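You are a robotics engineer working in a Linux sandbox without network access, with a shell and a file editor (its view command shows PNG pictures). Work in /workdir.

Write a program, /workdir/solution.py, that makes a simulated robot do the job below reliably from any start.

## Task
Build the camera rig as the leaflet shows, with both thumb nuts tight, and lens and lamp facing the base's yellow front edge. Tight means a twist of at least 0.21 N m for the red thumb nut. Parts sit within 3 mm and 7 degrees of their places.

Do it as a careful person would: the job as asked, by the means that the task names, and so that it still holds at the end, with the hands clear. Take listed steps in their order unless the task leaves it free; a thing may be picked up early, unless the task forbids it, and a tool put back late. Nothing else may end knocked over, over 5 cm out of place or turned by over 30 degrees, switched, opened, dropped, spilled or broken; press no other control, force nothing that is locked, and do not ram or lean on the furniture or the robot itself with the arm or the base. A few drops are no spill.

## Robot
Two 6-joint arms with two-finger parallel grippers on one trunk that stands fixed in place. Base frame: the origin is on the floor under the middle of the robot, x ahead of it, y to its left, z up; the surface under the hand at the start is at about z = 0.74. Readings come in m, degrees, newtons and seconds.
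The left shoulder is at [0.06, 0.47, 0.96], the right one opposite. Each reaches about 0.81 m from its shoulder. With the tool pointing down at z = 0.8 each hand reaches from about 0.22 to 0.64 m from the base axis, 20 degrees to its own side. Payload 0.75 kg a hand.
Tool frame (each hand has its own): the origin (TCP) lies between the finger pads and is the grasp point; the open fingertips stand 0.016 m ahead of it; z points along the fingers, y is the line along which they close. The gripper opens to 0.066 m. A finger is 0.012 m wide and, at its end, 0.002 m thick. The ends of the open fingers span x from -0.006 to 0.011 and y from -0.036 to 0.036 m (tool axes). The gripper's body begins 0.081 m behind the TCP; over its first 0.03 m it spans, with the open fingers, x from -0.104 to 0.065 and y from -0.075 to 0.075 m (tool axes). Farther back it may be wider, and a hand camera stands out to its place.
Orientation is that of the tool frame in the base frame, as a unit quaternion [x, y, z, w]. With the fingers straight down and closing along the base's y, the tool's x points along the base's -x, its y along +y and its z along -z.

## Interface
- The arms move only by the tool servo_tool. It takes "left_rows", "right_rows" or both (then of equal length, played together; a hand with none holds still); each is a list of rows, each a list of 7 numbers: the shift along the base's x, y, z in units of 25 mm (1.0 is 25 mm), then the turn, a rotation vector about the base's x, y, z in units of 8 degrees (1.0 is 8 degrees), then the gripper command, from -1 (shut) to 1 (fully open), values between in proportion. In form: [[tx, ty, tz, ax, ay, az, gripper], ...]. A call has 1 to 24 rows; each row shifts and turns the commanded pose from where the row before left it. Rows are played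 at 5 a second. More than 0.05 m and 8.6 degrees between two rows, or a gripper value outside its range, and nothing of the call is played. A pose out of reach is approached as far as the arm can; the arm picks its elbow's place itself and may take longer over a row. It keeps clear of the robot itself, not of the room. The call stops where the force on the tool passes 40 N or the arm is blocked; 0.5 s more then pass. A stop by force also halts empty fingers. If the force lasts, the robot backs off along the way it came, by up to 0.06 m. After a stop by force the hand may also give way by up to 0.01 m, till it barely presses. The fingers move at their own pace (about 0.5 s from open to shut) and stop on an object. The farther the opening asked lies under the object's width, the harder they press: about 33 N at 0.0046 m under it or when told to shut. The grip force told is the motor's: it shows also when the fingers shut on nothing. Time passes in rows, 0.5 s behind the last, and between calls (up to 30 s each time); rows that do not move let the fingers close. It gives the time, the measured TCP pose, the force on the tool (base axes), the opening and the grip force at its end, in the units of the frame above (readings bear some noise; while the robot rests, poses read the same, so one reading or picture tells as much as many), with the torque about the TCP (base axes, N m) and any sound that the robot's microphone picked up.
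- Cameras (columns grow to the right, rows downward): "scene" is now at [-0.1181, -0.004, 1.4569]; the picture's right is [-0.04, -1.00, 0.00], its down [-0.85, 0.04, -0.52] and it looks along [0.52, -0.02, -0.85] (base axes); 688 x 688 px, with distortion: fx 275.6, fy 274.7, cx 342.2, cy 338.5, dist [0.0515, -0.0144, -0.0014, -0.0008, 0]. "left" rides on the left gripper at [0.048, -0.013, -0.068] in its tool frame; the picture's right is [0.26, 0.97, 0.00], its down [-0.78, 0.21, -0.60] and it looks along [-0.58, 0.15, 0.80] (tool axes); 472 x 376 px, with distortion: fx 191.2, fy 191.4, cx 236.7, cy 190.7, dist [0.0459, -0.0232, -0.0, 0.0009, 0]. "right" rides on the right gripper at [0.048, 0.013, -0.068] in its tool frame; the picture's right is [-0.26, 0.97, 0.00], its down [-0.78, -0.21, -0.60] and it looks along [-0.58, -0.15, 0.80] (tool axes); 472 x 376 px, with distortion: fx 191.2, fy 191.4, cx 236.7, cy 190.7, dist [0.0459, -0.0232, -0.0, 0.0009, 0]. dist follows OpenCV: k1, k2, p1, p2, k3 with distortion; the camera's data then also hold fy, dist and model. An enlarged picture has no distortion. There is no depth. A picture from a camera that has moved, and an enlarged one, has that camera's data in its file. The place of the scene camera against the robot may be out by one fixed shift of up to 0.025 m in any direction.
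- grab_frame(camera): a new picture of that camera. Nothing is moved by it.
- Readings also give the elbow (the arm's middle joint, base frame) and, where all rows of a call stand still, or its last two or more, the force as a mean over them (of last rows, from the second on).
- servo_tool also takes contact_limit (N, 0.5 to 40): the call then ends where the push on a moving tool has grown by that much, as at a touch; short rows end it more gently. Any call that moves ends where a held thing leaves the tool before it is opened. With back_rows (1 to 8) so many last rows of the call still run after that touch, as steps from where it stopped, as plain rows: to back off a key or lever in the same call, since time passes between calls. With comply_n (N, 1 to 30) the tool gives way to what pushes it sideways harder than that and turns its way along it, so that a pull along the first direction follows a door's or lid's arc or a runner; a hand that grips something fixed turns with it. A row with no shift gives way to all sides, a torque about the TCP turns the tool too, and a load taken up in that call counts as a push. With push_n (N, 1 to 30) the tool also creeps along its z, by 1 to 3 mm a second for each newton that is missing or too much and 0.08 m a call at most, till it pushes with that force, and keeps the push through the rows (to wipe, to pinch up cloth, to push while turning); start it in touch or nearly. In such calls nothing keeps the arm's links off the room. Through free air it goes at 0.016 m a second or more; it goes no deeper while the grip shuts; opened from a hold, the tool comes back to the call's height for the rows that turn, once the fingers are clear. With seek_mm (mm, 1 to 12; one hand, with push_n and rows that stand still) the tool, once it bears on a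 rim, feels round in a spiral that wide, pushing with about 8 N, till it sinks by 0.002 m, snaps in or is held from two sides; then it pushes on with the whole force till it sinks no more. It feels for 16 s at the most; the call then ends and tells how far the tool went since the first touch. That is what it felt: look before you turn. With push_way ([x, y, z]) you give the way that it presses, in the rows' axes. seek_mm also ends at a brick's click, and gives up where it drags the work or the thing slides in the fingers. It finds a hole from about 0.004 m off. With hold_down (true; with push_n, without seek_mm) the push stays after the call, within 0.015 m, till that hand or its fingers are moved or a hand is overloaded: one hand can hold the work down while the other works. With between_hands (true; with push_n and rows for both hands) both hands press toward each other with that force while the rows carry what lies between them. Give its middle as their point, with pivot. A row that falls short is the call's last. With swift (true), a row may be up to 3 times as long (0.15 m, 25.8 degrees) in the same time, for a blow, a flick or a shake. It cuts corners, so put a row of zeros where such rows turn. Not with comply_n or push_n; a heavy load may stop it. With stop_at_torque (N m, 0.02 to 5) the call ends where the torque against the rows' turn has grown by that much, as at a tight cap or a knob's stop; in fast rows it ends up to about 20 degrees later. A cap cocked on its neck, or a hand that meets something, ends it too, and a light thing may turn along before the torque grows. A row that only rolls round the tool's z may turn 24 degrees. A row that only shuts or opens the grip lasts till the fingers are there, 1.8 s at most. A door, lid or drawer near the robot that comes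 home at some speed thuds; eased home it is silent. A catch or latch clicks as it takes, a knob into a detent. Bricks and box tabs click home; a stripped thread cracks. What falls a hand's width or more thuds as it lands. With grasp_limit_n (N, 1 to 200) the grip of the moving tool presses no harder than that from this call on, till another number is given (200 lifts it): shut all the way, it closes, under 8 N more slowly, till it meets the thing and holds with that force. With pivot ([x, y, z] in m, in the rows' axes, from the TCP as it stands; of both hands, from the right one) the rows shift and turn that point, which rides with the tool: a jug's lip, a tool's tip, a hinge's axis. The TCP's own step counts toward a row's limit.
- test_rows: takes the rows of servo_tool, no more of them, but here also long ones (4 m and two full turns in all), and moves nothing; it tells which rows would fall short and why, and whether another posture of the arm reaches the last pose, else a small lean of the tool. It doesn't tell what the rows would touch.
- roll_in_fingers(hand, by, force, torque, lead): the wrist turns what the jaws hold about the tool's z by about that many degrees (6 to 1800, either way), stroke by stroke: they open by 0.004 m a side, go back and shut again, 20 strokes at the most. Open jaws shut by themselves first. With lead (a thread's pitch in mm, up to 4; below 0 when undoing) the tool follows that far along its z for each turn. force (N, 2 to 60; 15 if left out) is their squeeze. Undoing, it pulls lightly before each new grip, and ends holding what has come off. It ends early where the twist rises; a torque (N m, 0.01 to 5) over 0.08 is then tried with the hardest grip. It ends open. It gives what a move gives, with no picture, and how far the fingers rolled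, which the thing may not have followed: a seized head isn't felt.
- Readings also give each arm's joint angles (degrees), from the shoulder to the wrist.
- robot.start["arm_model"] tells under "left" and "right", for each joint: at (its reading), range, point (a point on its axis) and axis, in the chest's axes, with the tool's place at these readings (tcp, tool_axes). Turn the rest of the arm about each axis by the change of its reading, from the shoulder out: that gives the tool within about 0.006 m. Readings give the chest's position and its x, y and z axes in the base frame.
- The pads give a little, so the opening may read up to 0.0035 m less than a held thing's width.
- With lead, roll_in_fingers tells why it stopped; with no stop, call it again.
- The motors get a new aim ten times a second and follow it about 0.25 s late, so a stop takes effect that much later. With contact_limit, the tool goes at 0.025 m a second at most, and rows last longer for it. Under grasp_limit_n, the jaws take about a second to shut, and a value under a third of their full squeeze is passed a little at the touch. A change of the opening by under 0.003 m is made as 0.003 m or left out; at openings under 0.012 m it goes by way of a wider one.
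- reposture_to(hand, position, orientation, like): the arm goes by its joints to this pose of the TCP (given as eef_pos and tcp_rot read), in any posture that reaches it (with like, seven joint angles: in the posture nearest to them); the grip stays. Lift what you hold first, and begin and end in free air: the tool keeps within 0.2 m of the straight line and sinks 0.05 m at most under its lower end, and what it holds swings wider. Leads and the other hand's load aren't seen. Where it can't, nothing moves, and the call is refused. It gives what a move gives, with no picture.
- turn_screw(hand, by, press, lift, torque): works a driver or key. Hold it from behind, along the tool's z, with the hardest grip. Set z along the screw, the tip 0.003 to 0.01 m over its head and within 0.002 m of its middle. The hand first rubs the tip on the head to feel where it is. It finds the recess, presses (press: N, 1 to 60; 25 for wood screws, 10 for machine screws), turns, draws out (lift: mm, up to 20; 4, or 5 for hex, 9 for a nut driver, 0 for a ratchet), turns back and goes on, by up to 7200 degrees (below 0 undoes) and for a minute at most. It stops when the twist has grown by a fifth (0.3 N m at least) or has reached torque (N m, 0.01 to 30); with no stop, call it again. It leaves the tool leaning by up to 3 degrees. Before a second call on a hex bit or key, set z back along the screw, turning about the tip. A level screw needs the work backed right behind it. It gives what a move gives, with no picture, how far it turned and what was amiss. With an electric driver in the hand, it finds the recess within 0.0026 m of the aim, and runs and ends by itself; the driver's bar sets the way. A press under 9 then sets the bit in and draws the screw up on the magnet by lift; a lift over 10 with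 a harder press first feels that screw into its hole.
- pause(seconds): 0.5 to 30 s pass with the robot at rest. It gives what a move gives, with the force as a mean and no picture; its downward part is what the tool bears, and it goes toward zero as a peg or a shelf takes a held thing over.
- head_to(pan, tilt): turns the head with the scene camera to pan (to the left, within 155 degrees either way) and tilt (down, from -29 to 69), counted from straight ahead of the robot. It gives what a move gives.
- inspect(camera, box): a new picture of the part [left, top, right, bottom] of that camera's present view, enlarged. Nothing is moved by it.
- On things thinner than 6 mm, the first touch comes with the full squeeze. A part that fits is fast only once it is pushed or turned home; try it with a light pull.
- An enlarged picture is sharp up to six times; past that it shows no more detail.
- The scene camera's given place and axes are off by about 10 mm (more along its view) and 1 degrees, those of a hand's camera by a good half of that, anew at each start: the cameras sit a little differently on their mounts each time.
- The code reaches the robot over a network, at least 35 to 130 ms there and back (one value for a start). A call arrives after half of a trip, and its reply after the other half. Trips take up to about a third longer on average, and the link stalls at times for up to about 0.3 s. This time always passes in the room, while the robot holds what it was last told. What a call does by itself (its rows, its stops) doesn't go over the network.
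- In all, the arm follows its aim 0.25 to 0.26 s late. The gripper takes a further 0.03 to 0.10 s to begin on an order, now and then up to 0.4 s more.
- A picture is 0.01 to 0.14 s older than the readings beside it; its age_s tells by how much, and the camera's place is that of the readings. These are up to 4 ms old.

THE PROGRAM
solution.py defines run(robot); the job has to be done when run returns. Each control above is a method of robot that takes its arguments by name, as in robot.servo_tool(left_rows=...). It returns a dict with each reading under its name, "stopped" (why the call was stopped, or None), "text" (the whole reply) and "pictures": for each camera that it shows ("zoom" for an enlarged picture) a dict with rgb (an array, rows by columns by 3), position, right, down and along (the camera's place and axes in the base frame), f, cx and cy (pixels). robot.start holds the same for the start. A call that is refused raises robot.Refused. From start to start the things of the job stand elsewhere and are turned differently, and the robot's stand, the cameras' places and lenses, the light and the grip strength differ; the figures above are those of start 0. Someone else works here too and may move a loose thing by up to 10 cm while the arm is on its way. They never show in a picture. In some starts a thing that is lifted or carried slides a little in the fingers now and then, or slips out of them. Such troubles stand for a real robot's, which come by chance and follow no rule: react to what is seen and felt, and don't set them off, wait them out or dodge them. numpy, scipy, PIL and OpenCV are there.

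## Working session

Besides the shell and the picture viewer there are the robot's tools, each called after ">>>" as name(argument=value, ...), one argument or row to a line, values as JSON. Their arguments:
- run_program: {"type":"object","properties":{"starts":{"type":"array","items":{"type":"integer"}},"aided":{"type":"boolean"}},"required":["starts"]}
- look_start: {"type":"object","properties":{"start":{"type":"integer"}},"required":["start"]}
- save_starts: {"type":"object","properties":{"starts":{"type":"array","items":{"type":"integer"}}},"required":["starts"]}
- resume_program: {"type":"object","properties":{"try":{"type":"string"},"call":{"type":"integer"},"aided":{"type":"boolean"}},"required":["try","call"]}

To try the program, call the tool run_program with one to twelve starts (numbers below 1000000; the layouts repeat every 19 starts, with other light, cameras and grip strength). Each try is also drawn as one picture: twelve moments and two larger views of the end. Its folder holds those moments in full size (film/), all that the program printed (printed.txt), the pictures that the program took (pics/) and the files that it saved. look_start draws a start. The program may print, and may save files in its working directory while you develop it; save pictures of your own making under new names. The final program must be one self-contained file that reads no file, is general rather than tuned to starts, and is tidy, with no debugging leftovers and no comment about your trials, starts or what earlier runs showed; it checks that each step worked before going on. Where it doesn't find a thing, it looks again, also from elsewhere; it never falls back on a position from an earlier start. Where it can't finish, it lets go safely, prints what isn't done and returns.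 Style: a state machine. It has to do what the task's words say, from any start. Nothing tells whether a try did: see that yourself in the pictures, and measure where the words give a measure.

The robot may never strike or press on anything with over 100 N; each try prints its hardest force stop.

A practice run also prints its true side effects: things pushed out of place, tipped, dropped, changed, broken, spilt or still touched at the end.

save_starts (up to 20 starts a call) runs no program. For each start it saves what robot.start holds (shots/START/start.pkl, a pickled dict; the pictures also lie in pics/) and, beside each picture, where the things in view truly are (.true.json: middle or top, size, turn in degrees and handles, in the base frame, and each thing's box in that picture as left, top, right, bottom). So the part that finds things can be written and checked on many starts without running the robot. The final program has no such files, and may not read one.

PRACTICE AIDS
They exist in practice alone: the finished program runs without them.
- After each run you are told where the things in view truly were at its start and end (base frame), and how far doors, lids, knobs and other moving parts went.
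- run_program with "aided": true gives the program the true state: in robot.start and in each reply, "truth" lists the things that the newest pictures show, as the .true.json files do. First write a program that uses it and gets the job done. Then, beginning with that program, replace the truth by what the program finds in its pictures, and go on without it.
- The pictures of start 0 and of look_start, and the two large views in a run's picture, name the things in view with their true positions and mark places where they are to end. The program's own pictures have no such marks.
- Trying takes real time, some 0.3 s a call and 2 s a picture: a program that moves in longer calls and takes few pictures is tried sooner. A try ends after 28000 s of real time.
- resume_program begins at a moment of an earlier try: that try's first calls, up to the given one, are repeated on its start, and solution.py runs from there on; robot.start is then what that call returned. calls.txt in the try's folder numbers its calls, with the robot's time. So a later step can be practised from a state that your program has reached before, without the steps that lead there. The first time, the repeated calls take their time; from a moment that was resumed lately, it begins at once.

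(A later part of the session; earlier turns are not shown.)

```bash
cd /workdir && cat src/70_plan.py
```

```text
# ---------------------------------------------------------------- planning

HOVER = 0.045
PLATFORM = Body("platform", Shape(block((700, 1400, 200), (-185, 0, 650), BLACK)))


def backed(hand, way):
    return shifted(hand, -way * hand[..., :3, 2])


@functools.cache
def hand_skin(opening):
    """Points on the hand, and the room that each is to keep."""
    fingers = [np.r_[end.skin(8 * MM), root.skin(18 * MM)] + [0, side * opening / 2, 0] for side, (end, root) in FINGERS.items()]
    points = np.concatenate(fingers + [PALM.skin(24 * MM), Shape(block((30, 46, 30), (51, 0, -93), BLACK)).skin(16 * MM)])
    return points, np.minimum(1 * MM + 0.06 * (15.5 * MM - points[:, 2]), 15 * MM)


Grasps = collections.namedtuple("Grasps", "holds widths openings costs")


@functools.cache
def grasps_of(kind):
    """All the ways to hold a kind of part: its pose in the hand, the width, the opening beforehand and a cost."""
    rows = []
    for (axis, width, point, cost), side, step in itertools.product(kind.grips, (-1, 1), range(24)):
        closing, along = side * np.eye(3)[axis], rot_about(axis, step * 15 * DEG)[:, axis - 1]
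        R = np.c_[np.cross(closing, along), closing, along]
        hand = pose(np.array(point) * MM - R @ PAD, R)
        for gap in (7, 3.5) if width < 56 else (5,):
            opening = min((width + 2 * gap) * MM, WIDEST)
            (points, room), shut = hand_skin(opening), hand_skin(width * MM)[0]
            if kind.shape.distance(carry(hand, shut)).min() > -0.8 * MM and all(
                    (kind.shape.distance(carry(backed(hand, way), points)) > 0.6 * room).all() for way in (0, 0.015, 0.03)):
                rows.append((inv(hand), width * MM, opening, cost + 0.1 * (7 - gap)))
    return Grasps(*map(np.array, zip(*rows)))


class Move:
    """One pick and set-down: the arm, the part's pose in its hand, and the spot that it goes to (None is its seat)."""

    def __init__(self, part, arm, grasps, index, twin=0, goal_twin=0, spot=None, cost=0):
        self.part, self.arm, self.spot, self.cost = part, arm, spot, cost
        self.hold = grasps.holds[index] @ inv(part.kind.twins[goal_twin])
        self.twin = part.kind.twins[twin] @ inv(part.kind.twins[goal_twin])
        self.width, self.opening = grasps.widths[index], grasps.openings[index]

    @property
    def grip(self):
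        return self.part.pose @ inv(self.hold)

    @property
    def goal(self):
        return self.part.home if self.spot is None else self.spot

    def over_goal(self, height):
        """The hand's pose that has the held part so high over its goal."""
        return shifted(self.goal, height * UP) @ inv(self.part.local)


def cheapest(moves):
    return min(moves, key=lambda move: move.cost, default=None)


class Planner:
    """Chooses grasps, resting places and ways that keep the arm in reach and off everything."""

    def __init__(self, bench):
        self.bench, self.spurned = bench, []

    def clearance(self, points, room, but=()):
        """For each set of points, by how much the nearest of them keeps more than its room."""
        bench, flat = self.bench, points.reshape(-1, 3)
        far = np.minimum(flat[:, 2] - TABLE_Z, np.maximum(bench.chart.at(bench.chart.from_tall, flat), flat[:, 2] - TABLE_Z - 0.28))
        for thing in bench.things + [PLATFORM]:
            if thing not in but:
                local = carry(inv(thing.pose), flat)
                near = np.flatnonzero(np.all(np.abs(local - thing.shape.centre) < thing.shape.high - thing.shape.centre + 0.035, axis=1))
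                if len(near):
                    far[near] = np.minimum(far[near], thing.shape.distance(local[near]))
        return np.minimum((far.reshape(points.shape[:-1]) - room).min(axis=-1), 0.02)

    def arm_clearance(self, arm, q, opening, but=()):
        points, room = hand_skin(opening)
        T = arm.pose_at(q)
        wrist, fore = T[:, :3, 3] - WRIST * T[:, :3, 2], (rot_z(q[:, 0]) @ rot_y(q[:, 1] + q[:, 2]))[..., 2]
        forearm = wrist[:, None] - fore[:, None] * np.linspace(0, FOREARM, 10)[:, None]
        points = np.concatenate([points @ np.swapaxes(T[:, :3, :3], 1, 2) + T[:, None, :3, 3], forearm], axis=1)
        return self.clearance(points, np.r_[room, np.full(10, 0.034)], but)

    def posture_costs(self, arm, hands, lift):
        """What it costs to have the hand in these poses and a bit above them: leaning, bad sight, stretched joints, past trouble."""
        q = arm.joints_for(np.array([hands, shifted(hands, lift * UP), backed(hands, HOVER)]))
        spare = leeway(q).min(axis=0)
        lean = np.arccos(np.clip(-hands[..., 2, 2], -1, 1))
        costs = (lean / (55 * DEG)) ** 2 + 1.5 * np.maximum(hands[..., 2, 0], 0) + ramp(spare, 25 * DEG, 0) ** 2
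        for T in self.spurned:
            costs = costs + (norm(hands[..., :3, 3] - T[:3, 3]) < 0.07) * ramp((hands[..., :3, :3] * T[:3, :3]).sum(axis=(-1, -2)), 2, 3)
        return np.where((spare > 0) & (lean < 100 * DEG) & (np.abs(q - q[0]).max(axis=(0, -1)) < 30 * DEG), costs, np.inf)

    def site_costs(self, arm, part, grasps, T, lift, wanted=True):
        """For each grasp, the least cost of having the part at T, and the twin of the part that gives it."""
        hands = T @ part.kind.twins @ inv(grasps.holds)[:, None]
        costs = np.where(np.reshape(wanted, (-1, 1)), self.posture_costs(arm, hands, lift), np.inf)
        if part.kind.round:
            costs[costs > np.sort(costs, axis=1)[:, 7:8]] = np.inf
        for opening in np.unique(grasps.openings):
            which = np.isfinite(costs) & (grasps.openings == opening)[:, None]
            for height, way in ((0, 0), (lift, 0), (0, HOVER / 2), (0, HOVER)):
                if which.any():
                    clear = self.arm_clearance(arm, arm.joints_for(backed(shifted(hands[which], height * UP), way)), opening, [part])
                    costs[which] += np.where(clear > 0, 0.3 * ramp(clear, 4 * MM, 0), np.inf)
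                    which &= np.isfinite(costs)
        return costs.min(axis=1), costs.argmin(axis=1)

    def seat_costs(self, arm, part, grasps):
        """As site_costs, for the seat. A nut has to lie on the axis about which the hand rolls."""
        on_axis = (grasps.holds[:, 2, 2] < -0.995) & (norm(grasps.holds[:, :2, 3]) < 2.5 * MM)
        return self.site_costs(arm, part, grasps, part.home, part.depth + 0.012, on_axis | (part.kind is not NUT))

    @staticmethod
    def _best(part, arm, grasps, start, end, spot):
        total = grasps.costs + start[0] + end[0]
        index = total.argmin()
        return Move(part, arm, grasps, index, start[1][index], end[1][index], spot, total[index])

    def move_for(self, part):
        """The next move for a part: straight to its seat, or else to a place from which it gets there more easily."""
        arms, grasps = list(self.bench.arms.values()), grasps_of(part.kind)
        picks = {arm: self.site_costs(arm, part, grasps, part.pose, HOVER) for arm in arms}
        places = {arm: self.seat_costs(arm, part, grasps) for arm in arms}
        if all(np.isinf(costs).all() for costs, _ in places.values()):
            raise Lost(f"the seat of the {part.name} is out of reach")
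        best = cheapest(self._best(part, arm, grasps, picks[arm], places[arm], None) for arm in arms)
        least = best.cost
        for count, point in enumerate(self.free_spots(part)):
            if least < 4 + count:
                break
            for spot, cost in self._halts(part, point):
                there = {arm: self.site_costs(arm, part, grasps, spot, HOVER, np.isfinite(picks[arm][0]) | np.isfinite(places[arm][0]))
                         for arm in arms}
                first = cheapest(self._best(part, arm, grasps, picks[arm], there[arm], spot) for arm in arms)
                second = cheapest(self._best(part, arm, grasps, there[arm], places[arm], None) for arm in arms)
                gain = part.remoteness(part.pose) - part.remoteness(spot)
                cost += 2.5 + first.cost + min(second.cost, 60 - gain if gain > 2 else np.inf)
                if cost < least:
                    best, least = first, cost
        if not np.isfinite(best.cost):
            raise Lost(f"no way to take the {part.name} to its place")
        return best

    def move_at_seat(self, part):
        """A grasp on a part that is in its seat."""
        grasps, part.seat = grasps_of(part.kind), pose(part.seat[:3, 3], part.spin)
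        ends = {arm: self.seat_costs(arm, part, grasps) for arm in self.bench.arms.values()}
        best = cheapest(self._best(part, arm, grasps, end, end, None) for arm, end in ends.items())
        if not np.isfinite(best.cost):
            raise Lost(f"no way to the {part.name}")
        return best

    def move_on(self, move, to_seat):
        """A new move for a part that is in the hand: to its seat if that is wanted and can be done, else to a free place."""
        part, arm = move.part, move.arm
        grasps = Grasps(*(np.array([value]) for value in (part.local, move.width, move.opening, 0)))
        best = self._best(part, arm, grasps, (0, [0]), self.seat_costs(arm, part, grasps), None)
        if not to_seat or best.cost > 5:
            as_held = pose(R=part.pose[:3, :3]) @ pose(-part.shape.centre)
            as_held = shifted(as_held, -carry(as_held, part.shape.corners)[:, 2].min() * UP)
            best = cheapest(self._best(part, arm, grasps, (cost, [0]), self.site_costs(arm, part, grasps, spot, HOVER), spot)
                            for point in itertools.islice(self.free_spots(part), 3)
                            for spot, cost in self._halts(part, point, [(as_held, 2 * np.pi, 10)]))
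        if best is None or not np.isfinite(best.cost):
            raise Lost(f"no place to set the {part.name} down")
        return best

    def free_spots(self, part):
        """Roomy places on the table, a tray or the base: by turns one that is handy for both arms, and one for the nearer arm.

        A nut is handed over on the bar, since the bar keeps the hands from the places round it.
        """
        bench, size = self.bench, min(part.shape.radius, 0.06)
        if part.kind is NUT and bench.bar.seated:
            yield from carry(bench.bar.pose, np.array([(x, 0, 14) for x in (-28, 28, -92, 92)]) * MM)
        grid = np.mgrid[0.22:0.58:0.01, -0.6:0.42:0.01, 0:1].reshape(3, -1).T
        grid[:, 2] = np.array([level_of(floor) for floor in bench.floors])[bench.floor_under(grid)]
        disc = np.concatenate([circle(2 * share * size + 0.004, 12) for share in (0.3, 0.7, 1)]) @ np.eye(2, 3)
        points = grid[:, None] + disc
        level = np.abs(self.clearance(points.reshape(-1, 1, 3) + MM * UP, MM, [part])).reshape(len(grid), -1).max(axis=1) < 0.6 * MM
        grid = grid[level & (bench.chart.free(grid) > size + 0.03)]
        around = np.concatenate([circle(2 * size + more, 16) for more in (0.03, 0.07, 0.11)]) @ np.eye(2, 3)
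        crowded = np.mean(self.clearance((grid[:, None] + 0.022 * UP + around)[:, :, None], 0, [part]) < 8 * MM, axis=1)
        far = np.array([norm(grid[:, :2] - arm.shoulder[:2] - arm.error[6:8]) for arm in bench.arms.values()])
        own = far[np.argmin([norm(part.centre - arm.shoulder) for arm in bench.arms.values()])]
        costs = np.array([far.max(axis=0), np.abs(own - 0.4)]) + 0.15 * crowded
        for turn in (0, 1, 0, 0, 1, 0, 0, 0):
            if np.isfinite(costs).any():
                point = grid[costs[turn].argmin()]
                costs[:, norm(grid - point) < 0.05] = np.inf
                yield point

    def _halts(self, part, point, more=()):
        """Poses in which the part may be laid down at a point, each with a cost."""
        stances = [(rest, repeat, 0.25 / steady) for rest, repeat, steady in part.kind.rests if steady > 7 * DEG]
        for rest, repeat, cost in stances + list(more):
            for yaw in np.arange(0, repeat - 0.01, 30 * DEG):
                T = pose(point, rot_z(yaw)) @ rest
                if self.clearance(carry(T, part.kind.skin)[None] + 0.01 * UP, 0.005, [part]) > 0:
                    yield T, cost

    def route(self, arm, goal):
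        """Joint angles that lead to the goal, over whatever stands between."""
        ends, tried = np.array([arm.hand.pose, goal]), []
        for rise, draw in ((0, 0), (0.02, 0), (0.05, 0), (0.09, 0.03), (0.14, 0.06), (0.2, 0.1), (0.27, 0.15)):
            over = shifted(ends, draw * unit((arm.shoulder - ends[:, :3, 3]) * [1, 1, 0]))
            over[:, 2, 3] = np.maximum(ends[:, 2, 3], ends[:, 2, 3].min() + rise)
            way = np.vstack([arm.q, np.clip(arm.joints_for(over), JOINT_LOW, JOINT_HIGH), arm.joints_for(goal)])
            q = np.concatenate([np.linspace(a, b, int(np.abs(b - a).max() / (1.5 * DEG)) + 2) for a, b in zip(way, way[1:])])
            T = arm.pose_at(q)
            clear = self.arm_clearance(arm, q, arm.opening, [arm.held])
            if arm.held:
                load = T @ arm.held.local
                points = arm.held.kind.skin[::2] @ np.swapaxes(load[:, :3, :3], 1, 2) + load[:, None, :3, 3]
                clear = np.minimum(clear, self.clearance(points, 3 * MM, [arm.held]))
            gone = norm(T[:, None, :3, 3] - ends[:, :3, 3]) + 0.05 * np.abs(q[:, None] - way[[0, -1]]).max(axis=-1)
            wanted = np.minimum((np.minimum(clear[[0, -1]], 0.004) - MM + 0.25 * gone).min(axis=1), 0.015)
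            tried.append(((clear - wanted).min(), way[1:]))
            if tried[-1][0] >= 0:
                break
        return max(tried, key=lambda route: route[0])[1]


class Haul:
    """Plans the straight pulls that bring the heavy base within reach. Here a place of the base is (x, y, yaw)."""

    CORNER, CELL, SIZE = np.array([0.2, -0.35, 0]), np.array([0.01, 0.01, 5 * DEG]), (50, 70, 72)
    GONE = 0.01 * np.arange(24)

    def __init__(self, planner):
        self.planner, self.bench = planner, planner.bench
        self.shoulders = np.array([arm.shoulder[:2] + arm.error[6:8] for arm in self.bench.arms.values()])
        T = self.poses(self.CORNER + np.moveaxis(np.indices(self.SIZE), 0, -1) * self.CELL)
        self.room = np.tile(self._room(T[:, :, :36]), 2)
        self.costs = ndimage.gaussian_filter(self.hardship(T), 0.7, mode=("nearest", "nearest", "wrap"))

    @staticmethod
    def poses(places):
        return pose(places * [1, 1, 0] + TABLE_Z * UP, rot_z(places[..., 2]))

    def _room(self, T):
        """How far the base's rim stays from other things and from the table's edge."""
        chart, corners = self.bench.chart, np.c_[rectangle(*2 * BASE.shape.high[:2]), np.zeros(4)]
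        cells = chart.points(TABLE_Z + 0.012)
        free = (self.planner.clearance(cells[:, :, None], 0, [self.bench.base]) > 2 * MM) & (chart.from_edge > 0)
        rim = np.linspace(corners, np.roll(corners, 1, axis=0), 10, endpoint=False).reshape(-1, 3)
        return chart.at(chart.distances(free), T[..., None, :3, 3] + rim @ np.swapaxes(T[..., :3, :3], -1, -2)).min(axis=-1)

    def _at(self, table, places):
        cells = np.moveaxis(np.round((places - self.CORNER) / self.CELL).astype(int), -1, 0)
        return table.ravel()[np.ravel_multi_index(cells, self.SIZE, mode=("clip", "clip", "wrap"))]

    def hardship(self, T):
        """How hard the rest of the job is with the base in these poses. The nuts need an upright hand."""
        total = 0
        for part in self.bench.parts:
            seat = T @ part.seat_on(self.bench.base)
            away = seat[..., None, :2, 3] - self.shoulders
            own = away[..., norm(part.centre[:2] - self.shoulders).argmin(), :]
            total = total + (np.maximum(norm(own) - 0.52, 0) / 0.14) ** 2
            if part.kind is BAR:
                total = total + 6 * ramp(norm(own) - 0.1 * dot(unit(own), seat[..., :2, 0]) ** 2, 0.54, 0.575)
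            if part.kind is NUT:
                total = total + 1.5 * ramp(norm(own), 0.55, 0.57) + (np.maximum(norm(away).min(axis=-1) - 0.545, 0) / 0.008) ** 2
        return total

    def _pulls(self, places, point):
        """From each place, in each direction: the places on the way when this point of the base is pulled, and their costs.

        The base swings about the fingers as a trailer does; pushed, it swerves.
        """
        ways = rot_z(np.arange(24) * 15 * DEG)[:, :, 0]
        turns = [np.zeros(len(ways))]
        for step in np.diff(self.GONE):
            turns.append(turns[-1] + step * np.cross(rot_z(turns[-1]) @ point, ways)[:, 2] / (point @ point + 0.085 ** 2))
        turns = np.transpose(turns)
        steps = point + self.GONE[:, None] * ways[:, None] - rot_z(turns) @ point + turns[..., None] * UP
        paths = places[:, None, None] + steps @ np.swapaxes(rot_z(places[:, 2]), 1, 2)[:, None]
        room = self._at(self.room, paths)
        scrape = np.where(room < np.minimum(room[..., :1] - 4 * MM, 4 * MM), np.inf, 0.15 * ramp(room, 0.016, 0))
        costs = 0.8 + (2 + 5 * ramp(-ways @ unit(point), 0, 1)[:, None]) * self.GONE + turns ** 2
        return paths, costs + np.cumsum(scrape, axis=-1)

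    def _outlook(self, places, points):
        """The least that the job may cost from each place, with one more pull or without."""
        least = self._at(self.costs, places)
        for point in points:
            paths, costs = self._pulls(places, point)
            held = paths[..., :2] + (rot_z(paths[..., 2]) @ point)[..., :2]
            far = np.min([np.maximum(norm(held - shoulder), norm(held[..., :1, :] - shoulder)) for shoulder in self.shoulders], axis=0)
            least = np.minimum(least, (costs + 1.1 * self._at(self.costs, paths) + 1 + 5 * ramp(far, 0.55, 0.65)).min(axis=(1, 2)))
        return least

    def plan(self):
        """A grip on the base and the poses through which to pull it; None where it is best left as it is."""
        planner, base, grasps = self.planner, self.bench.base, grasps_of(BASE)
        held = (inv(grasps.holds) @ np.r_[PAD, 1])[:, :3].round(4) * [1, 1, 0]
        points, place = np.unique(held, axis=0), np.r_[base.pose[:2, 3], np.arctan2(base.pose[1, 0], base.pose[0, 0])]
        best, least = (None, None), self.hardship(base.pose)
        for point in points:
            paths, costs = (result[0] for result in self._pulls(place[None], point))
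            T, ends = self.poses(paths), np.isfinite(costs) & (self.GONE > 0.015) & (np.arange(len(self.GONE)) % 2 == 0)
            costs[ends] += self._outlook(paths[ends], points)
            for arm in self.bench.arms.values():
                start = grasps.costs + planner.site_costs(arm, base, grasps, base.pose, 0, np.all(held == point, axis=1))[0]
                index = start.argmin()
                strain = np.maximum.accumulate(planner.posture_costs(arm, T @ inv(grasps.holds[index]), 0), axis=1)
                total = np.where(ends, costs + 0.5 * (start[index] + strain), np.inf)
                way, length = np.unravel_index(total.argmin(), total.shape)
                if total[way, length] < least:
                    best, least = (Move(base, arm, grasps, index), T[way, :length + 1]), total[way, length]
        return best
```

```bash
cd /workdir && cat src/80_job.py
```

```text
# ---------------------------------------------------------------- the job

PITCH, TIGHT = 1.25 * MM, 0.21
STROKE = np.array([-150, 165]) * DEG
PATIENCE = 8
HEAD_AIMS = [(0, 54), (15, 48), (-15, 48)]
FIRST_LOOKS = [(-35, 0.4, 1.0, 0), (-30, 0.44, 0.97, 70), (-45, 0.46, 0.97, -70)]
LOOKOUTS = [(azimuth, out, 1.02, roll) for out, roll in ((0.3, 0), (0.52, 150)) for azimuth in (-55, -25, 5)]


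def spread(shift, rise, turn):
    return np.r_[np.array([shift, shift, rise]) * MM, np.full(3, turn * DEG)]


def upright(arm, azimuth, out, height, roll=0):
    """The hand pointing down, at an azimuth that counts away from the other arm."""
    R = rot_z(azimuth * DEG * np.sign(arm.shoulder[1]))
    return pose(arm.shoulder * [1, 1, 0] + R @ [out, 0, height], R @ rot_y(np.pi) @ rot_z(roll * DEG))


class Job:
    """The state machine: each state does one thing, checks it and returns the next state."""

    def __init__(self, robot):
        self.robot = robot
        self.arms = {side: Arm(robot, side) for side in SIDES}
        self.bench = Bench(self.arms)
        self.cameras = Cameras(robot, self.arms)
        self.sight = Sight(self.cameras, self.bench)
        self.planner = Planner(self.bench)
        self.part, self.move, self.way = self.bench.base, None, None
        self.troubles, self.moves = collections.Counter(), collections.Counter()
        self.tries = self.checks = 0
        self.free_twists = []

    def run(self):
        state = self.prepare
        while state:
            state = self.step(state)

    def step(self, state):
        try:
            return state()
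        except (Lost, self.robot.Refused) as trouble:
            self.note(trouble)
            if state == self.finish:
                return self.report
            return self.recover if self.troubles[self.part] < 2 * PATIENCE else self.finish

    # Small steps that the states share

    def note(self, trouble):
        print(trouble)
        self.troubles[self.part] += 1

    def travel(self, arm, goal):
        for other in self.arms.values():
            if other is not arm:
                self.park(other)
        arm.swing(self.planner.route(arm, goal))

    def park(self, arm):
        goal = upright(arm, 40, 0.28, 1.08)
        if norm(arm.hand.pose[:3, 3] - goal[:3, 3]) > 0.05:
            arm.swing(self.planner.route(arm, goal))
        if not arm.aim_known:
            arm.regain_aim()

    def survey(self):
        for arm in self.arms.values():
            self.park(arm)
        self.sight.survey()

    def begin(self, move):
        self.move, self.tries = move, 0
        self.moves[move.part] += 1
        move.part.relabel(move.twin)

    def count_try(self, most, failure):
        self.tries += 1
        if self.tries > most:
            raise Lost(failure)

    def approach(self):
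        """Brings the open hand to a little behind its grasp."""
        move = self.move
        move.arm.opening = move.opening
        self.travel(move.arm, backed(move.grip, HOVER))

    def take(self):
        """Lines the hand up with the part by sight and shuts it on the part."""
        move = self.move
        arm, part = move.arm, move.part
        planned = part.pose
        self.sight.confirm(arm, part)
        if part.kind.apart(part.pose, planned) > 15 * MM:
            raise Lost(f"the {part.name} lies otherwise than it seemed")
        arm.slide(backed(move.grip, 0.02))
        self.sight.confirm(arm, part)
        arm.settle(backed(move.grip, 0.02), PAD, spread(1, 2, 1))
        arm.slide(move.grip, pace=0.006)
        self.sight.look(arm, part)
        arm.settle(move.grip, PAD, spread(1, 1, 1.2))
        self.shut()

    def shut(self):
        move = self.move
        move.arm.set_fingers(move.width - 4 * MM if move.part.kind is WINDSCREEN else 0)
        if not self.holding():
            raise Lost(f"the {move.part.name} is not between the fingers")

    def holding(self):
        arm = self.move.arm
        return arm.width > arm.opening + MM and -5 * MM < arm.width - self.move.width < 2.5 * MM

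    def open_up(self):
        arm = self.move.arm
        arm.press(0, PAD)
        arm.held = None
        arm.set_fingers(self.move.opening)

    def let_go(self):
        self.open_up()
        self.move.arm.slide(backed(self.move.arm.hand.pose, HOVER), pace=0.008)

    def watch(self, slack=1.0):
        """Looks at the held part over its goal. Once it has slid in the fingers, it needs a new plan."""
        move = self.move
        if move.spot is not None:
            self.sight.look(move.arm, move.part, slack, move.goal)
        else:
            self.sight.confirm(move.arm, move.part, slack, move.goal)
            slip = difference(inv(move.part.local), inv(move.hold))
            if norm(slip[:3]) > (4 if move.part.kind is NUT else 8) * MM or angle_between(move.part.local[:3, 2], move.hold[:3, 2]) > 9 * DEG:
                raise Lost(f"the {move.part.name} has slid in the fingers")

    def line_up(self, height, offset=0):
        """Brings the held part over its goal, looking after each step."""
        move = self.move
        tolerance = spread(0.6, 2.5, min(1.5, 0.08 / move.part.shape.radius))
        for _ in range(3):
            self.watch()
            goal, foot = shifted(move.over_goal(height), offset), move.part.local[:3, 3]
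            near = np.all(np.abs(move.arm.miss(goal, foot)) < 4 * tolerance)
            move.arm.settle(goal, foot, tolerance)
            if near:
                return

    # States

    def prepare(self):
        for arm in self.arms.values():
            arm.regain_aim()
            self.cameras.calibrate(arm)
            arm.swing([arm.joints_for(upright(arm, 40, 0.28, 1.08))])
        return self.locate

    def locate(self):
        """Finds the things with the scene camera, and each hand among them with its own."""
        self.cameras.aim_head(*HEAD_AIMS[self.troubles[self.part] % len(HEAD_AIMS)])
        self.survey()
        for arm in self.arms.values():
            for lookout in FIRST_LOOKS:
                self.travel(arm, upright(arm, *lookout))
                self.sight.register(arm, self.sight.views(arm))
        return self.choose

    def choose(self):
        """Takes up the first step of the leaflet that is not done; the base is first pulled within reach."""
        bench, self.move = self.bench, None
        if self.moves[bench.base] < 6 and not any(part.seated for part in bench.parts):
            move, self.way = Haul(self.planner).plan()
            if move:
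                self.begin(move)
                return self.drag
        part = next((part for part in bench.parts if not part.done), None)
        if part is None:
            return self.check
        if part is not self.part:
            self.part, self.planner.spurned = part, []
        if self.troubles[part] >= PATIENCE or self.moves[part] >= 2 * PATIENCE:
            return self.finish
        if not part.found:
            return self.search
        self.begin(self.planner.move_at_seat(part) if part.seated else self.planner.move_for(part))
        return self.revisit if part.seated else self.pick

    def search(self):
        """Looks for a part with the hands' cameras, from above and from behind. Failing that, it may be in its seat."""
        part, self.part.refuted = self.part, []
        best, place = 0.3, part.pose if part.found else None
        for arm, lookout in itertools.product(self.arms.values(), LOOKOUTS):
            goal = upright(arm, *lookout)
            if best < 0.5 and self.planner.arm_clearance(arm, arm.joints_for(goal[None]), arm.opening) > 0.01:
                self.travel(arm, goal)
                worth = self.sight.seek(arm, part)
                if worth > best:
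                    best, place = worth, part.pose
        if place is None:
            part.sit(part.home)
            raise Lost(f"the {part.name} is not in sight")
        part.lay(place)
        part.found = True
        return self.choose

    def drag(self):
        arm, base = self.move.arm, self.bench.base
        self.approach()
        self.take()
        hold = inv(arm.hand.pose) @ base.pose
        arm.tow(base.pose @ inv(self.way[0]) @ self.way @ inv(hold))
        base.put(arm.hand.pose @ hold)
        self.let_go()
        self.survey()
        return self.choose

    def pick(self):
        move = self.move
        arm, part = move.arm, move.part
        self.approach()
        self.take()
        part.put(part.pose, arm.hand)
        part.local[1, 3] -= carry(part.local @ inv(move.hold), PAD)[1]
        arm.held = part
        arm.slide(shifted(arm.hand.pose, HOVER * UP), pace=0.007)
        self.sight.confirm(arm, part, slack=2)
        return self.carry

    def carry(self):
        move = self.move
        arm, part = move.arm, move.part
        if part.kind is NUT and move.spot is None:
            part.seat = part.seat @ pose(R=rot_z(arm.joints_for(move.over_goal(0))[5] - STROKE[0]))
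        self.travel(arm, move.over_goal(0.025 if move.spot is not None else part.depth + 0.02))
        self.watch(slack=2)
        return self.insert if move.spot is None else self.lay_down

    def lay_down(self):
        move = self.move
        arm, part = move.arm, move.part
        arm.slide(move.over_goal(0.006), pace=0.006)
        self.line_up(0.006)
        arm.slide(move.over_goal(-0.003), pace=0.002, touching=True)
        part.lay(shifted(move.goal, (part.pose[:3, 3] - move.goal[:3, 3]) * [1, 1, 0]))
        self.let_go()
        self.sight.confirm(arm, part, slack=2)
        return self.choose

    def insert(self):
        """Sets the part into the mouth of its seat. Where it meets the rim, it is lifted and tried a little aside."""
        move = self.move
        arm, part = move.arm, move.part
        offset = rot_z(self.tries * 2.4)[:, 0] * 0.5 * MM * np.sqrt(max(self.tries - 1, 0))
        self.count_try(9, f"the {part.name} does not go in")
        if part.astray()[2] < part.depth + 0.008:
            arm.slide(shifted(arm.hand.pose, (part.depth + 0.012 - part.astray()[2]) * UP), pace=0.006, touching=True)
        arm.slide(shifted(move.over_goal(part.depth + 0.0045), offset), pace=0.006)
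        self.line_up(part.depth + 0.0045, offset)
        arm.slide(shifted(arm.hand.pose, (part.depth - 0.007 - part.astray()[2]) * UP), pace=0.003, touching=True)
        if part.kind is NUT:
            return self.start_thread
        return self.push_home if part.astray()[2] < part.depth - 3 * MM else self.insert

    def push_home(self):
        """Lowers the part for as long as it follows, and presses it where it sticks."""
        move = self.move
        arm, part = move.arm, move.part
        while True:
            height = part.astray()[2]
            arm.slide(move.over_goal(max(height - 0.012, -0.004)), pace=0.004, touching=True)
            if height < 0.008 or part.astray()[2] > height - 3 * MM:
                break
        for force in (8, 14, 19, 0):
            self.watch()
            if part.astray()[2] < 1.8 * MM:
                part.sit(part.pose)
                self.let_go()
                return self.verify
            if part.astray()[2] > part.depth - 3 * MM:
                break
            arm.press(force, part.local[:3, 3])
        return self.insert

    def revisit(self):
        self.approach()
        return self.verify

    def verify(self):
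        """Checks from the open hand that the part sits in its place."""
        arm, part = self.move.arm, self.move.part
        if not self.sight.look(arm, part, 4, part.home):
            part.lay(part.pose)
            part.found = False
            raise Lost(f"the {part.name} is not in its seat")
        if part.kind is NUT and not part.tight:
            part.proud = np.clip(part.astray()[2], 0, part.depth)
        if not part.in_place():
            part.lay(part.pose)
            self.note(f"the {part.name} does not sit right")
            return self.choose
        if part.kind is NUT and not part.tight:
            self.take()
            return self.screw
        part.done = True
        return self.choose

    def start_thread(self):
        move = self.move
        arm, nut = move.arm, move.part
        arm.roll(STROKE[1])
        self.watch()
        astray = nut.astray()
        if astray[2] > nut.depth - MM or norm(astray[:2]) > 2 * MM:
            arm.slide(shifted(arm.hand.pose, 0.008 * UP))
            arm.roll(STROKE[0])
            return self.insert
        nut.sit(nut.pose)
        nut.proud, nut.tight, self.tries = astray[2], False, 0
        return self.screw

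    def screw(self):
        """One stroke on the nut: the open hand winds back, is centred by sight, grips and turns."""
        move = self.move
        arm, nut = move.arm, move.part
        self.count_try(12, "the nut does not get tight")
        self.open_up()
        arm.roll(STROKE[0])
        self.sight.confirm(arm, nut, slack=2)
        nut.proud = np.clip(nut.astray()[2], 0, nut.depth)
        turn = difference(arm.hand.pose, move.grip)[5]
        nut.relabel(pose(R=rot_z(np.round(turn / (45 * DEG)) * 45 * DEG)))
        arm.settle(pose(nut.pose[:3, 3], rot_z(np.arctan2(nut.pose[1, 0], nut.pose[0, 0]))) @ inv(move.hold), PAD, spread(0.7, 1, 1))
        self.shut()
        before = arm.q[5]
        try:
            arm.roll(STROKE[1], stop_at_torque=0.15)
            self.free_twists.append(arm.twist)
            state = self.screw
        except Stopped:
            state = self.tighten
        self.follow_nut(arm.q[5] - before)
        return state

    def follow_nut(self, turn):
        nut = self.move.part
        nut.proud = max(nut.proud - PITCH * turn / (2 * np.pi), 0)
        nut.local = nut.local @ pose(R=rot_z(-turn))
        nut.local[2, 3] = nut.seat[2, 3] + nut.proud

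    def tighten(self):
        """Turns on in small steps till the nut bears well over the twist asked for, or begins to force the fingers apart.

        The twist is what the motor reads beyond what it read in the free strokes.
        """
        arm, nut = self.move.arm, self.move.part
        friction = np.clip(np.median(self.free_twists or [0.15]), 0.05, 0.25)
        before, width, twist = arm.q[5], arm.width, 0
        for _ in range(25):
            if twist > 1.4 * TIGHT or arm.width > width + 0.7 * MM or arm.aim[5] > JOINT_HIGH[5] or not self.holding():
                break
            arm.roll(arm.aim[5] + (1.5 * TIGHT + friction - arm.twist) / STIFFNESS[5] + 0.2 * DEG)
            twist = max(twist, arm.twist - friction)
        self.follow_nut(arm.q[5] - before)
        if twist < 1.1 * TIGHT or nut.proud > 2.5 * MM:
            return self.screw
        nut.proud, nut.tight = 0, True
        self.let_go()
        return self.verify

    def recover(self):
        """Gets the hand clear and looks over the table again. A part that is still in the hand is carried on."""
        move = self.move
        if move:
            arm, part = move.arm, move.part
            self.planner.spurned.append(arm.hand.pose)
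            at_seat = part.carrier and norm(part.astray()[:2]) < 0.01 and part.astray()[2] < part.depth + 0.04
            arm.set_fingers(arm.opening)
            if arm.held and not part.seated and arm.width > max(arm.opening + MM, move.width - 0.012):
                arm.withdraw(shifted(arm.hand.pose, (0.03 + part.depth * at_seat) * UP))
                arm.regain_aim()
                self.sight.survey(with_parts=False)
                self.begin(self.planner.move_on(move, self.troubles[part] % 3 > 0 and self.troubles[part] < PATIENCE))
                return self.carry
            if arm.held and at_seat:
                part.sit(part.home)
            elif arm.held:
                part.lay(part.pose)
                part.found = False
            self.open_up()
            arm.withdraw(backed(arm.hand.pose, HOVER))
            self.move = None
        if not self.bench.base.found:
            return self.locate
        self.survey()
        stubborn = self.part.carrier and not self.part.seated and self.troubles[self.part] % 3 == 0
        return self.search if stubborn else self.choose

    def check(self):
        """Looks at the whole rig with the hands out of the way; what seems amiss gets a closer look."""
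        for arm in self.arms.values():
            self.park(arm)
        self.checks += 1
        doubtful = self.sight.doubtful() if self.checks < 3 else []
        for part in doubtful:
            part.done = False
        return self.choose if doubtful else self.finish

    def finish(self):
        for arm in self.arms.values():
            if arm.width < WIDEST - 3 * MM:
                arm.set_fingers(arm.width + 0.01)
            arm.held = None
            self.park(arm)
        return self.report

    def report(self):
        left = [part.name for part in self.bench.parts if not part.done]
        print("Not done: " + ", ".join(left) if left else "The rig is built.")


def run(robot):
    Job(robot).run()
```

```bash
cd /workdir && cat dev/h_log.py && cat dev/brief.sh && cat dev/looks.py dev/show.py && ls dev runs
```

```text
import pickle,sys,time,os,traceback,io,builtins
np.set_printoptions(precision=1,suppress=True,linewidth=170,sign=' ')
U=np.r_[[1000]*3,[1/DEG]*3]
_NAMES={'base':'camera rig base','post':'square post','bar':'blue cross bar','cradle':'camera cradle','camera':'small camera','lamp':'small video lamp','filter':'amber lamp filter','microphone':'stick microphone','windscreen':'yellow windscreen','battery':'green battery pack','nut':'red thumb nut'}
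def _v(a,p=1): return '['+' '.join(('%.*f'%(p,x)).replace('-0.0','0.0') for x in np.ravel(a))+']'
def _overlay(o,gamma=0.7):
    im=(255*(o.view.rgb/255.)**gamma).astype('uint8')
    for p,a in zip(o.pixels,o.agreement()):
        cv2.circle(im,tuple((p*16).astype(int).tolist()),14,(0,255,0) if a>0.4 else (255,0,255),-1,cv2.LINE_AA,4)
    return im
class Spy:
    def __init__(s,robot): s._r=robot; s.start=robot.start; s.t=0; s.n=0; s.last=None; s.truth=[]; s.shift=0
    def __getattr__(s,k):
        if k=='Refused': return s._r.Refused
        f=getattr(s._r,k)
        def g(**kw):
            s.n+=1; r=f(**kw); s.t=r.get('time_s',s.t)
            if 'left_width' in r: s.last=r
            if k=='grab_frame' and r.get('truth'): s.truth=r['truth']
            odd=[l for l in r.get('text','').split('\n') if any(w in l.lower() for w in('sound','heard','thud','click','crack'))]
            if r.get('stopped') or odd: print('   !!',k,r.get('stopped'),odd)
            if k=='roll_in_fingers' or 'seek_mm' in kw: print('   >>',[l for l in r['text'].split('\n') if not l.startswith(('left_','right_','chest','head','time'))])
            return r
        return g
def _glob(): return {k:v for k,v in globals().items() if isinstance(v,(type,Kind,Shape,Body))}|{'F%d%d'%(s,i):FINGERS[s][i] for s in(-1,1) for i in(0,1)}
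def dump(obj,path,spy):
    ids={id(v):k for k,v in _glob().items() if not isinstance(v,type) or v.__module__==__name__}; ids[id(spy)]='robot'
    class P(pickle.Pickler):
        def persistent_id(s,o):
            if isinstance(o,View): return ('view',cv2.imencode('.png',o.rgb)[1].tobytes(),o.camera,o.f,*o.middle)
            return ids.get(id(o))
    P(open(path,'wb')).dump(obj)
def undump(path,spy):
    G=_glob(); G['robot']=spy
    class Q(pickle.Unpickler):
        def persistent_load(s,k):
            if isinstance(k,tuple): return View(k[2],cv2.imdecode(np.frombuffer(k[1],'uint8'),1),*k[3:])
            return G[k]
    return Q(open(path,'rb')).load()
def true_of(spy,part,shift=0):
    c=[t for t in spy.truth if t['name']==_NAMES.get(part.name)]
    return min(c,key=lambda t:norm(np.array(t['centre'])-part.centre-shift)) if c else None
def true_error(spy,job,part):
    b=job.bench.base; tb=true_of(spy,b)
    if tb: spy.shift=np.array(tb['centre'])-b.centre
    sh=getattr(spy,'shift',0); t=true_of(spy,part,sh)
    return '' if t is None else ' E%s t%d'%(_v((part.centre+sh-t['centre'])/MM,0),t['tilt'])
def instrument(robot,verbose=True):
    sys.stdout=open('out.txt','w',buffering=1); os.makedirs('looks',exist_ok=True); os.makedirs('ck',exist_ok=True)
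    spy=Spy(robot); count=[0]; resume=open('/workdir/dev/resume.txt').read().split() if os.path.exists('/workdir/dev/resume.txt') else []
    first=None
    if resume and robot.start['time_s']>1:
        job,first=undump('/workdir/runs/%s/ck/%s.pkl'%tuple(resume),spy); spy.n=int(resume[1]); first=getattr(Job,first).__name__
        for p,f in zip(job.bench.parts,Bench({}).parts): p.seat=pose(f.seat[:3,3],p.seat[:3,:3]); p.depth=f.depth
        spy.start=pickle.load(open('/workdir/shots/0/start.pkl','rb')); fresh=Job(spy)
        for o,f in [(job,fresh),(job.bench,fresh.bench)]+list(zip(job.bench.parts,fresh.bench.parts))+[(job.arms[k],fresh.arms[k]) for k in SIDES]:
            for k,v in f.__dict__.items(): o.__dict__.setdefault(k,v)
    else: job=Job(spy)
    reg=Sight.register
    def register(self,arm,views,part=None,*a,**k):
        h0=arm.hand.pose; p0=None if part is None else part.local.copy(); n=count[0]; count[0]+=1
        maps=job.cameras.maps; job.cameras.maps=None; ch=job.bench.chart; job.bench.chart=None
        dump((job,arm,views,part,a,k,spy.truth),'looks/%03d.pkl'%n,spy); job.cameras.maps=maps; job.bench.chart=ch
        fit=reg(self,arm,views,part,*a,**k)
        if not fit: print('  L%d nothing in view'%n); return fit
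        ims=[_overlay(o) for o in fit]; ims=[m if m.shape[0]==376 else cv2.resize(m,(376,376),interpolation=cv2.INTER_AREA) for m in ims]
        cv2.imwrite('looks/%03d.jpg'%n,np.hstack(ims)[:,:,::-1])
        d=difference(arm.hand.pose,h0)*U
        s='  L%d ag%.2f h%.1f/%.1f'%(n,np.concatenate([[0]]+[o.agreement() for o in fit]).mean(),norm(d[:3]),norm(d[3:]))
        if part is not None:
            d=difference(part.local,p0)*U
            s+=' s%.2f f%.2f d%.1f/%.1f'%(support(fit,part),firmness(fit,part),norm(d[:3]),norm(d[3:]))
            m=job.move
            if part.carrier and part.carrier.found and norm(part.astray()[:3])<0.07: d=part.astray()*U; s+=' off%s/%.1f'%(_v(d[:3]),norm(d[3:]))
            s+=true_error(spy,job,part)
        print(s); return fit
    Sight.register=register
    def wrapm(name):
        f=getattr(Arm,name)
        def g(self,goal,*a,**k):
            r=f(self,goal,*a,**k)
            if verbose and not (name=='slide' and depth[0]):
                m=self.miss(goal,PAD if self.held is None else self.held.local[:3,3])*U
                print('   %s %s/%.1f'%(name,_v(m[:3]),norm(m[3:]))+(' F%s'%_v(spy.last[self.side+'_wrist_force'],0) if k.get('touching') else ''))
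            return r
        def h(self,goal,*a,**k):
            if name=='settle': depth[0]+=1
            try: return g(self,goal,*a,**k)
            finally:
                if name=='settle': depth[0]-=1
        setattr(Arm,name,h)
    depth=[0]; wrapm('slide'); wrapm('settle')
    sf=Arm.set_fingers
    def set_fingers(self,o,*a,**k):
        sf(self,o,*a,**k)
        if o<self.width or o==0: print('   grip %.1f %.0fN'%(self.width/MM,spy.last[self.side+'_finger_force']))
    Arm.set_fingers=set_fingers
    pl=Arm.play; LOG=open('plays.txt','w',buffering=1)
    def play(self,aims,**k):
        pl(self,aims,**k); r=spy.last; LOG.write(' '.join('%.5f'%x for x in np.r_[self.side=='left',self.aim,self.q,r[self.side+'_wrist_force'],r[self.side+'_wrist_torque']])+'\n')
    Arm.play=play
    pr=Arm.press
    def press(self,f,p):
        h=self.hand.pose; pr(self,f,p)
        if f: print('   press %d moved%s F%s'%(f,_v(difference(self.hand.pose,h)[:3]/MM),_v(spy.last[self.side+'_wrist_force'],0)))
    Arm.press=press
    ro=Arm.roll
    def roll(self,a,**k):
        small=abs(a-self.aim[5])<3*DEG; ro(self,a,**k)
        if small or k: print('   roll %.1f T%.2f w%.1f'%(self.q[5]/DEG,self.twist,self.width/MM))
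    Arm.roll=roll
    rc=Sight.recapture
    def recapture(self,views,part,c):
        T=part.pose; t=time.process_time(); n=len(part.rivals); rc(self,views,part,c); print('  recapture %s rivals %d+%d moved %.1f (%.1fs)'%(part.name,n,c,part.kind.apart(part.pose,T)/MM,time.process_time()-t))
    Sight.recapture=recapture
    sv=Sight.survey; ns=[0]
    def survey(self,*a,**k):
        B=self.bench; old={p:(p.pose if p.found else None) for p in [B.base]+B.trays+B.parts}; t=time.process_time(); got=[]; tl=self.tiles
        def tiles():
            got.extend(tl()); self.tiles=tl; del self.tiles
            maps=job.cameras.maps; job.cameras.maps=None; dump((job,got,spy.truth),'looks/S%d.pkl'%ns[0],spy); job.cameras.maps=maps; return got
        self.tiles=tiles
        try: sv(self,*a,**k)
        finally:
            cv2.imwrite('looks/S%d.jpg'%ns[0],np.hstack([_overlay(Outline(v,B.things,B.scene,4).match(3))[80:620] for v in got])[:,:,::-1])
            s=''
            for p,T in old.items():
                if not p.found: s+=' NO %s'%p.name
                elif not p.seated and p.parent is None:
                    if T is not None and p.kind.apart(p.pose,T)>5*MM: s+=' %s moved %.0f'%(p.name,p.kind.apart(p.pose,T)/MM)
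                    if p.rivals: s+=' %s+%d'%(p.name,len(p.rivals))
            print(' survey S%d%s (%.0fs)'%(ns[0],s,time.process_time()-t)); ns[0]+=1
    Sight.survey=survey
    db=Sight.doubtful
    def doubtful(self):
        ft=self._fit_things
        def f(*a):
            fit=ft(*a); del self._fit_things; cv2.imwrite('looks/final.jpg',_overlay(fit.outlines[0])[:,:,::-1]); cv2.imwrite('looks/final_raw.jpg',fit.outlines[0].view.rgb[:,:,::-1])
            print(' final '+' '.join('%s %.2f/%.1f/%.0f'%(p.name[:3],firmness(fit.outlines,p),norm(p.astray()[:3])/MM,norm(p.astray()[3:])/DEG) for p in self.bench.parts if p.seated)); return fit
        self._fit_things=f; return db(self)
    Sight.doubtful=doubtful
    st=Job.step
    def step(self,state):
        m=self.move; d=''; name=state.__name__
        if name in CKPT: dump((job,name),'ck/%d.pkl'%spy.n,spy)
        if m is not None and name in('pick','drag'):
            H0=m.grip; f_=lambda H:'%d%s'%(angle_between(H[:3,2],-UP)/DEG,'^' if H[2,0]>0.1 else '')
            d='%s %s w%d c%.1f %s'%(m.part.name,m.arm.side,m.width/MM,m.cost,f_(H0))+('' if name=='drag' else '>'+f_(m.goal@inv(m.hold))+('' if m.spot is None else ' via %s'%_v(m.spot[:3,3]*100,0)))
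        print('[%.0f #%d] %s %s'%(spy.t,spy.n,name,d))
        return st(self,state)
    Job.step=step
    return spy,job,getattr(job,first or 'prepare')
CKPT=('choose','tighten','insert','recover','check','carry')
def verdict(spy,job):
    spy.grab_frame(camera='scene'); B=job.bench; tb=true_of(spy,B.base)
    if not tb: return
    T=pose(np.array(tb['centre'])-[0,0,.015],rot_z(tb['yaw']*DEG)); out=[]
    for p in B.parts:
        c=carry(T@p.seat_on(B.base),p.shape.centre); ts=[t for t in spy.truth if t['name']==_NAMES[p.name]]
        if ts and p.seated:
            t=min(ts,key=lambda t:norm(t['centre']-c)); out.append('%s%s y%d t%d'%(p.name[:4],_v((t['centre']-c)@T[:3,:3]/MM),wrap((t['yaw']-tb['yaw'])*DEG)/DEG,t['tilt']))
    print('VERDICT base',tb['centre'],tb['yaw'],'|',' | '.join(out))
def run(robot):
    spy,job,state=instrument(robot)
    try: main(spy,job,state)
    except Exception: print(traceback.format_exc()[-900:])
    verdict(spy,job)
    print('END t=%.0f calls=%d cpu=%.0f'%(spy.t,spy.n,time.process_time()))
def main(spy,job,state):
    while state: state=job.step(state)
#!/bin/sh
# brief.sh RUNDIR : states and troubles only
grep -vE "^   (slide|settle|grip|roll)|^  L|\] (choose|screw|carry|verify|push_home|start_thread|tighten)" $1/out.txt | cut -c1-${2:-330}
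from lib import *
exec(compile(open('/workdir/dev/h_log.py').read(),'h_log','exec'))
def look_of(run,n):
    return undump('/workdir/runs/%s/looks/%03d.pkl'%(run,n),None)
v_=_v
import cv2,sys,numpy as np
# show.py RUN n n n ... -> pics/a.png
ims=[cv2.imread('/workdir/runs/%s/looks/%03d.jpg'%(sys.argv[1],int(n))) for n in sys.argv[2:]]
W=1420; rows=[]; cur=[]
for m in ims:
    if sum(c.shape[1] for c in cur)+m.shape[1]>W: rows.append(cur); cur=[]
    cur.append(m)
rows.append(cur); rows=[np.hstack(r) for r in rows]; W=max(r.shape[1] for r in rows)
cv2.imwrite('/workdir/pics/a.png',np.vstack([np.pad(r,((0,0),(0,W-r.shape[1]),(0,0))) for r in rows]))
dev:
an1.py
an2.py
an_rep.py
basic.py
brief.sh
cache
cams11.pkl
cams9.pkl
err1.py
fing.py
h_col2.py
h_collect.py
h_e1.py
h_e2.py
h_log.py
h_rep.py
jobs.py
lib.py
looks.py
meas.pkl
meas1.py
meas2.py
mont.py
params.py
plot.py
sets.py
show.py
showm.py
sim.sh
t1.py
t_cr.py
t_find.py
t_firm.py
t_grasp.py
t_hand.py
t_k.py
t_look.py
t_parts.py
t_plan.py
t_recap.py
t_seek.py
t_shape.py
t_show.py
t_sim.py
t_str.py
t_survey.py

runs:
002_start0
003_start0
003_start1
003_start2
003_start3
004_start1
004_start2
005_start11
005_start9
006_start2
007_start2
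008_start0
008_start3
009_start11
009_start9
010_start20
010_start21
010_start22
010_start25
010_start26
010_start27
010_start29
010_start31
010_start33
010_start34
010_start35
010_start37
011_start26
011_start31
012_start26
012_start31
013_start31
014_start31
015_start31
016_start31
017_start22
017_start26
018_start38
018_start39
019_start42
019_start43
019_start47
019_start49
019_start51
019_start55
020_start57
020_start58
020_start59
```

```bash
cd /workdir && grep -n "== \|TROUBLE\|!!" runs/020_start57/out.txt | head -120 | cut -c1-170
```

```text
293:   !! servo_tool stopped in row 17 (right hand): the force on the tool passed its limit at 40 N (the readings are from after the stop); the commanded pose is now the 
299:   !! servo_tool stopped in row 7 (right hand): the force on the tool passed its limit at 40 N (the readings are from after the stop); the commanded pose is now the m
306:   !! servo_tool stopped in row 3 (right hand): the force on the tool passed its limit at 40 N (the readings are from after the stop); the commanded pose is now the m
313:   !! servo_tool stopped in row 10 (right hand): the force on the tool passed its limit at 42 N (the readings are from after the stop); the commanded pose is now the 
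319:   !! servo_tool stopped in row 7 (right hand): the force on the tool passed its limit at 42 N (the readings are from after the stop); the commanded pose is now the m
325:   !! servo_tool stopped in row 5 (right hand): the force on the tool passed its limit at 42 N (the readings are from after the stop); the commanded pose is now the m
331:   !! servo_tool stopped in row 24 (right hand): the force on the tool passed its limit at 56 N (the readings are from after the stop); the commanded pose is now the 
337:   !! servo_tool stopped in row 6 (right hand): the force on the tool passed its limit at 48 N (the readings are from after the stop); the commanded pose is now the m
343:   !! servo_tool stopped in row 5 (right hand): the force on the tool passed its limit at 54 N (the readings are from after the stop); the commanded pose is now the m
361:   !! servo_tool stopped in row 1 (right hand): the held thing left the tool; the commanded pose is now the measured one []
```

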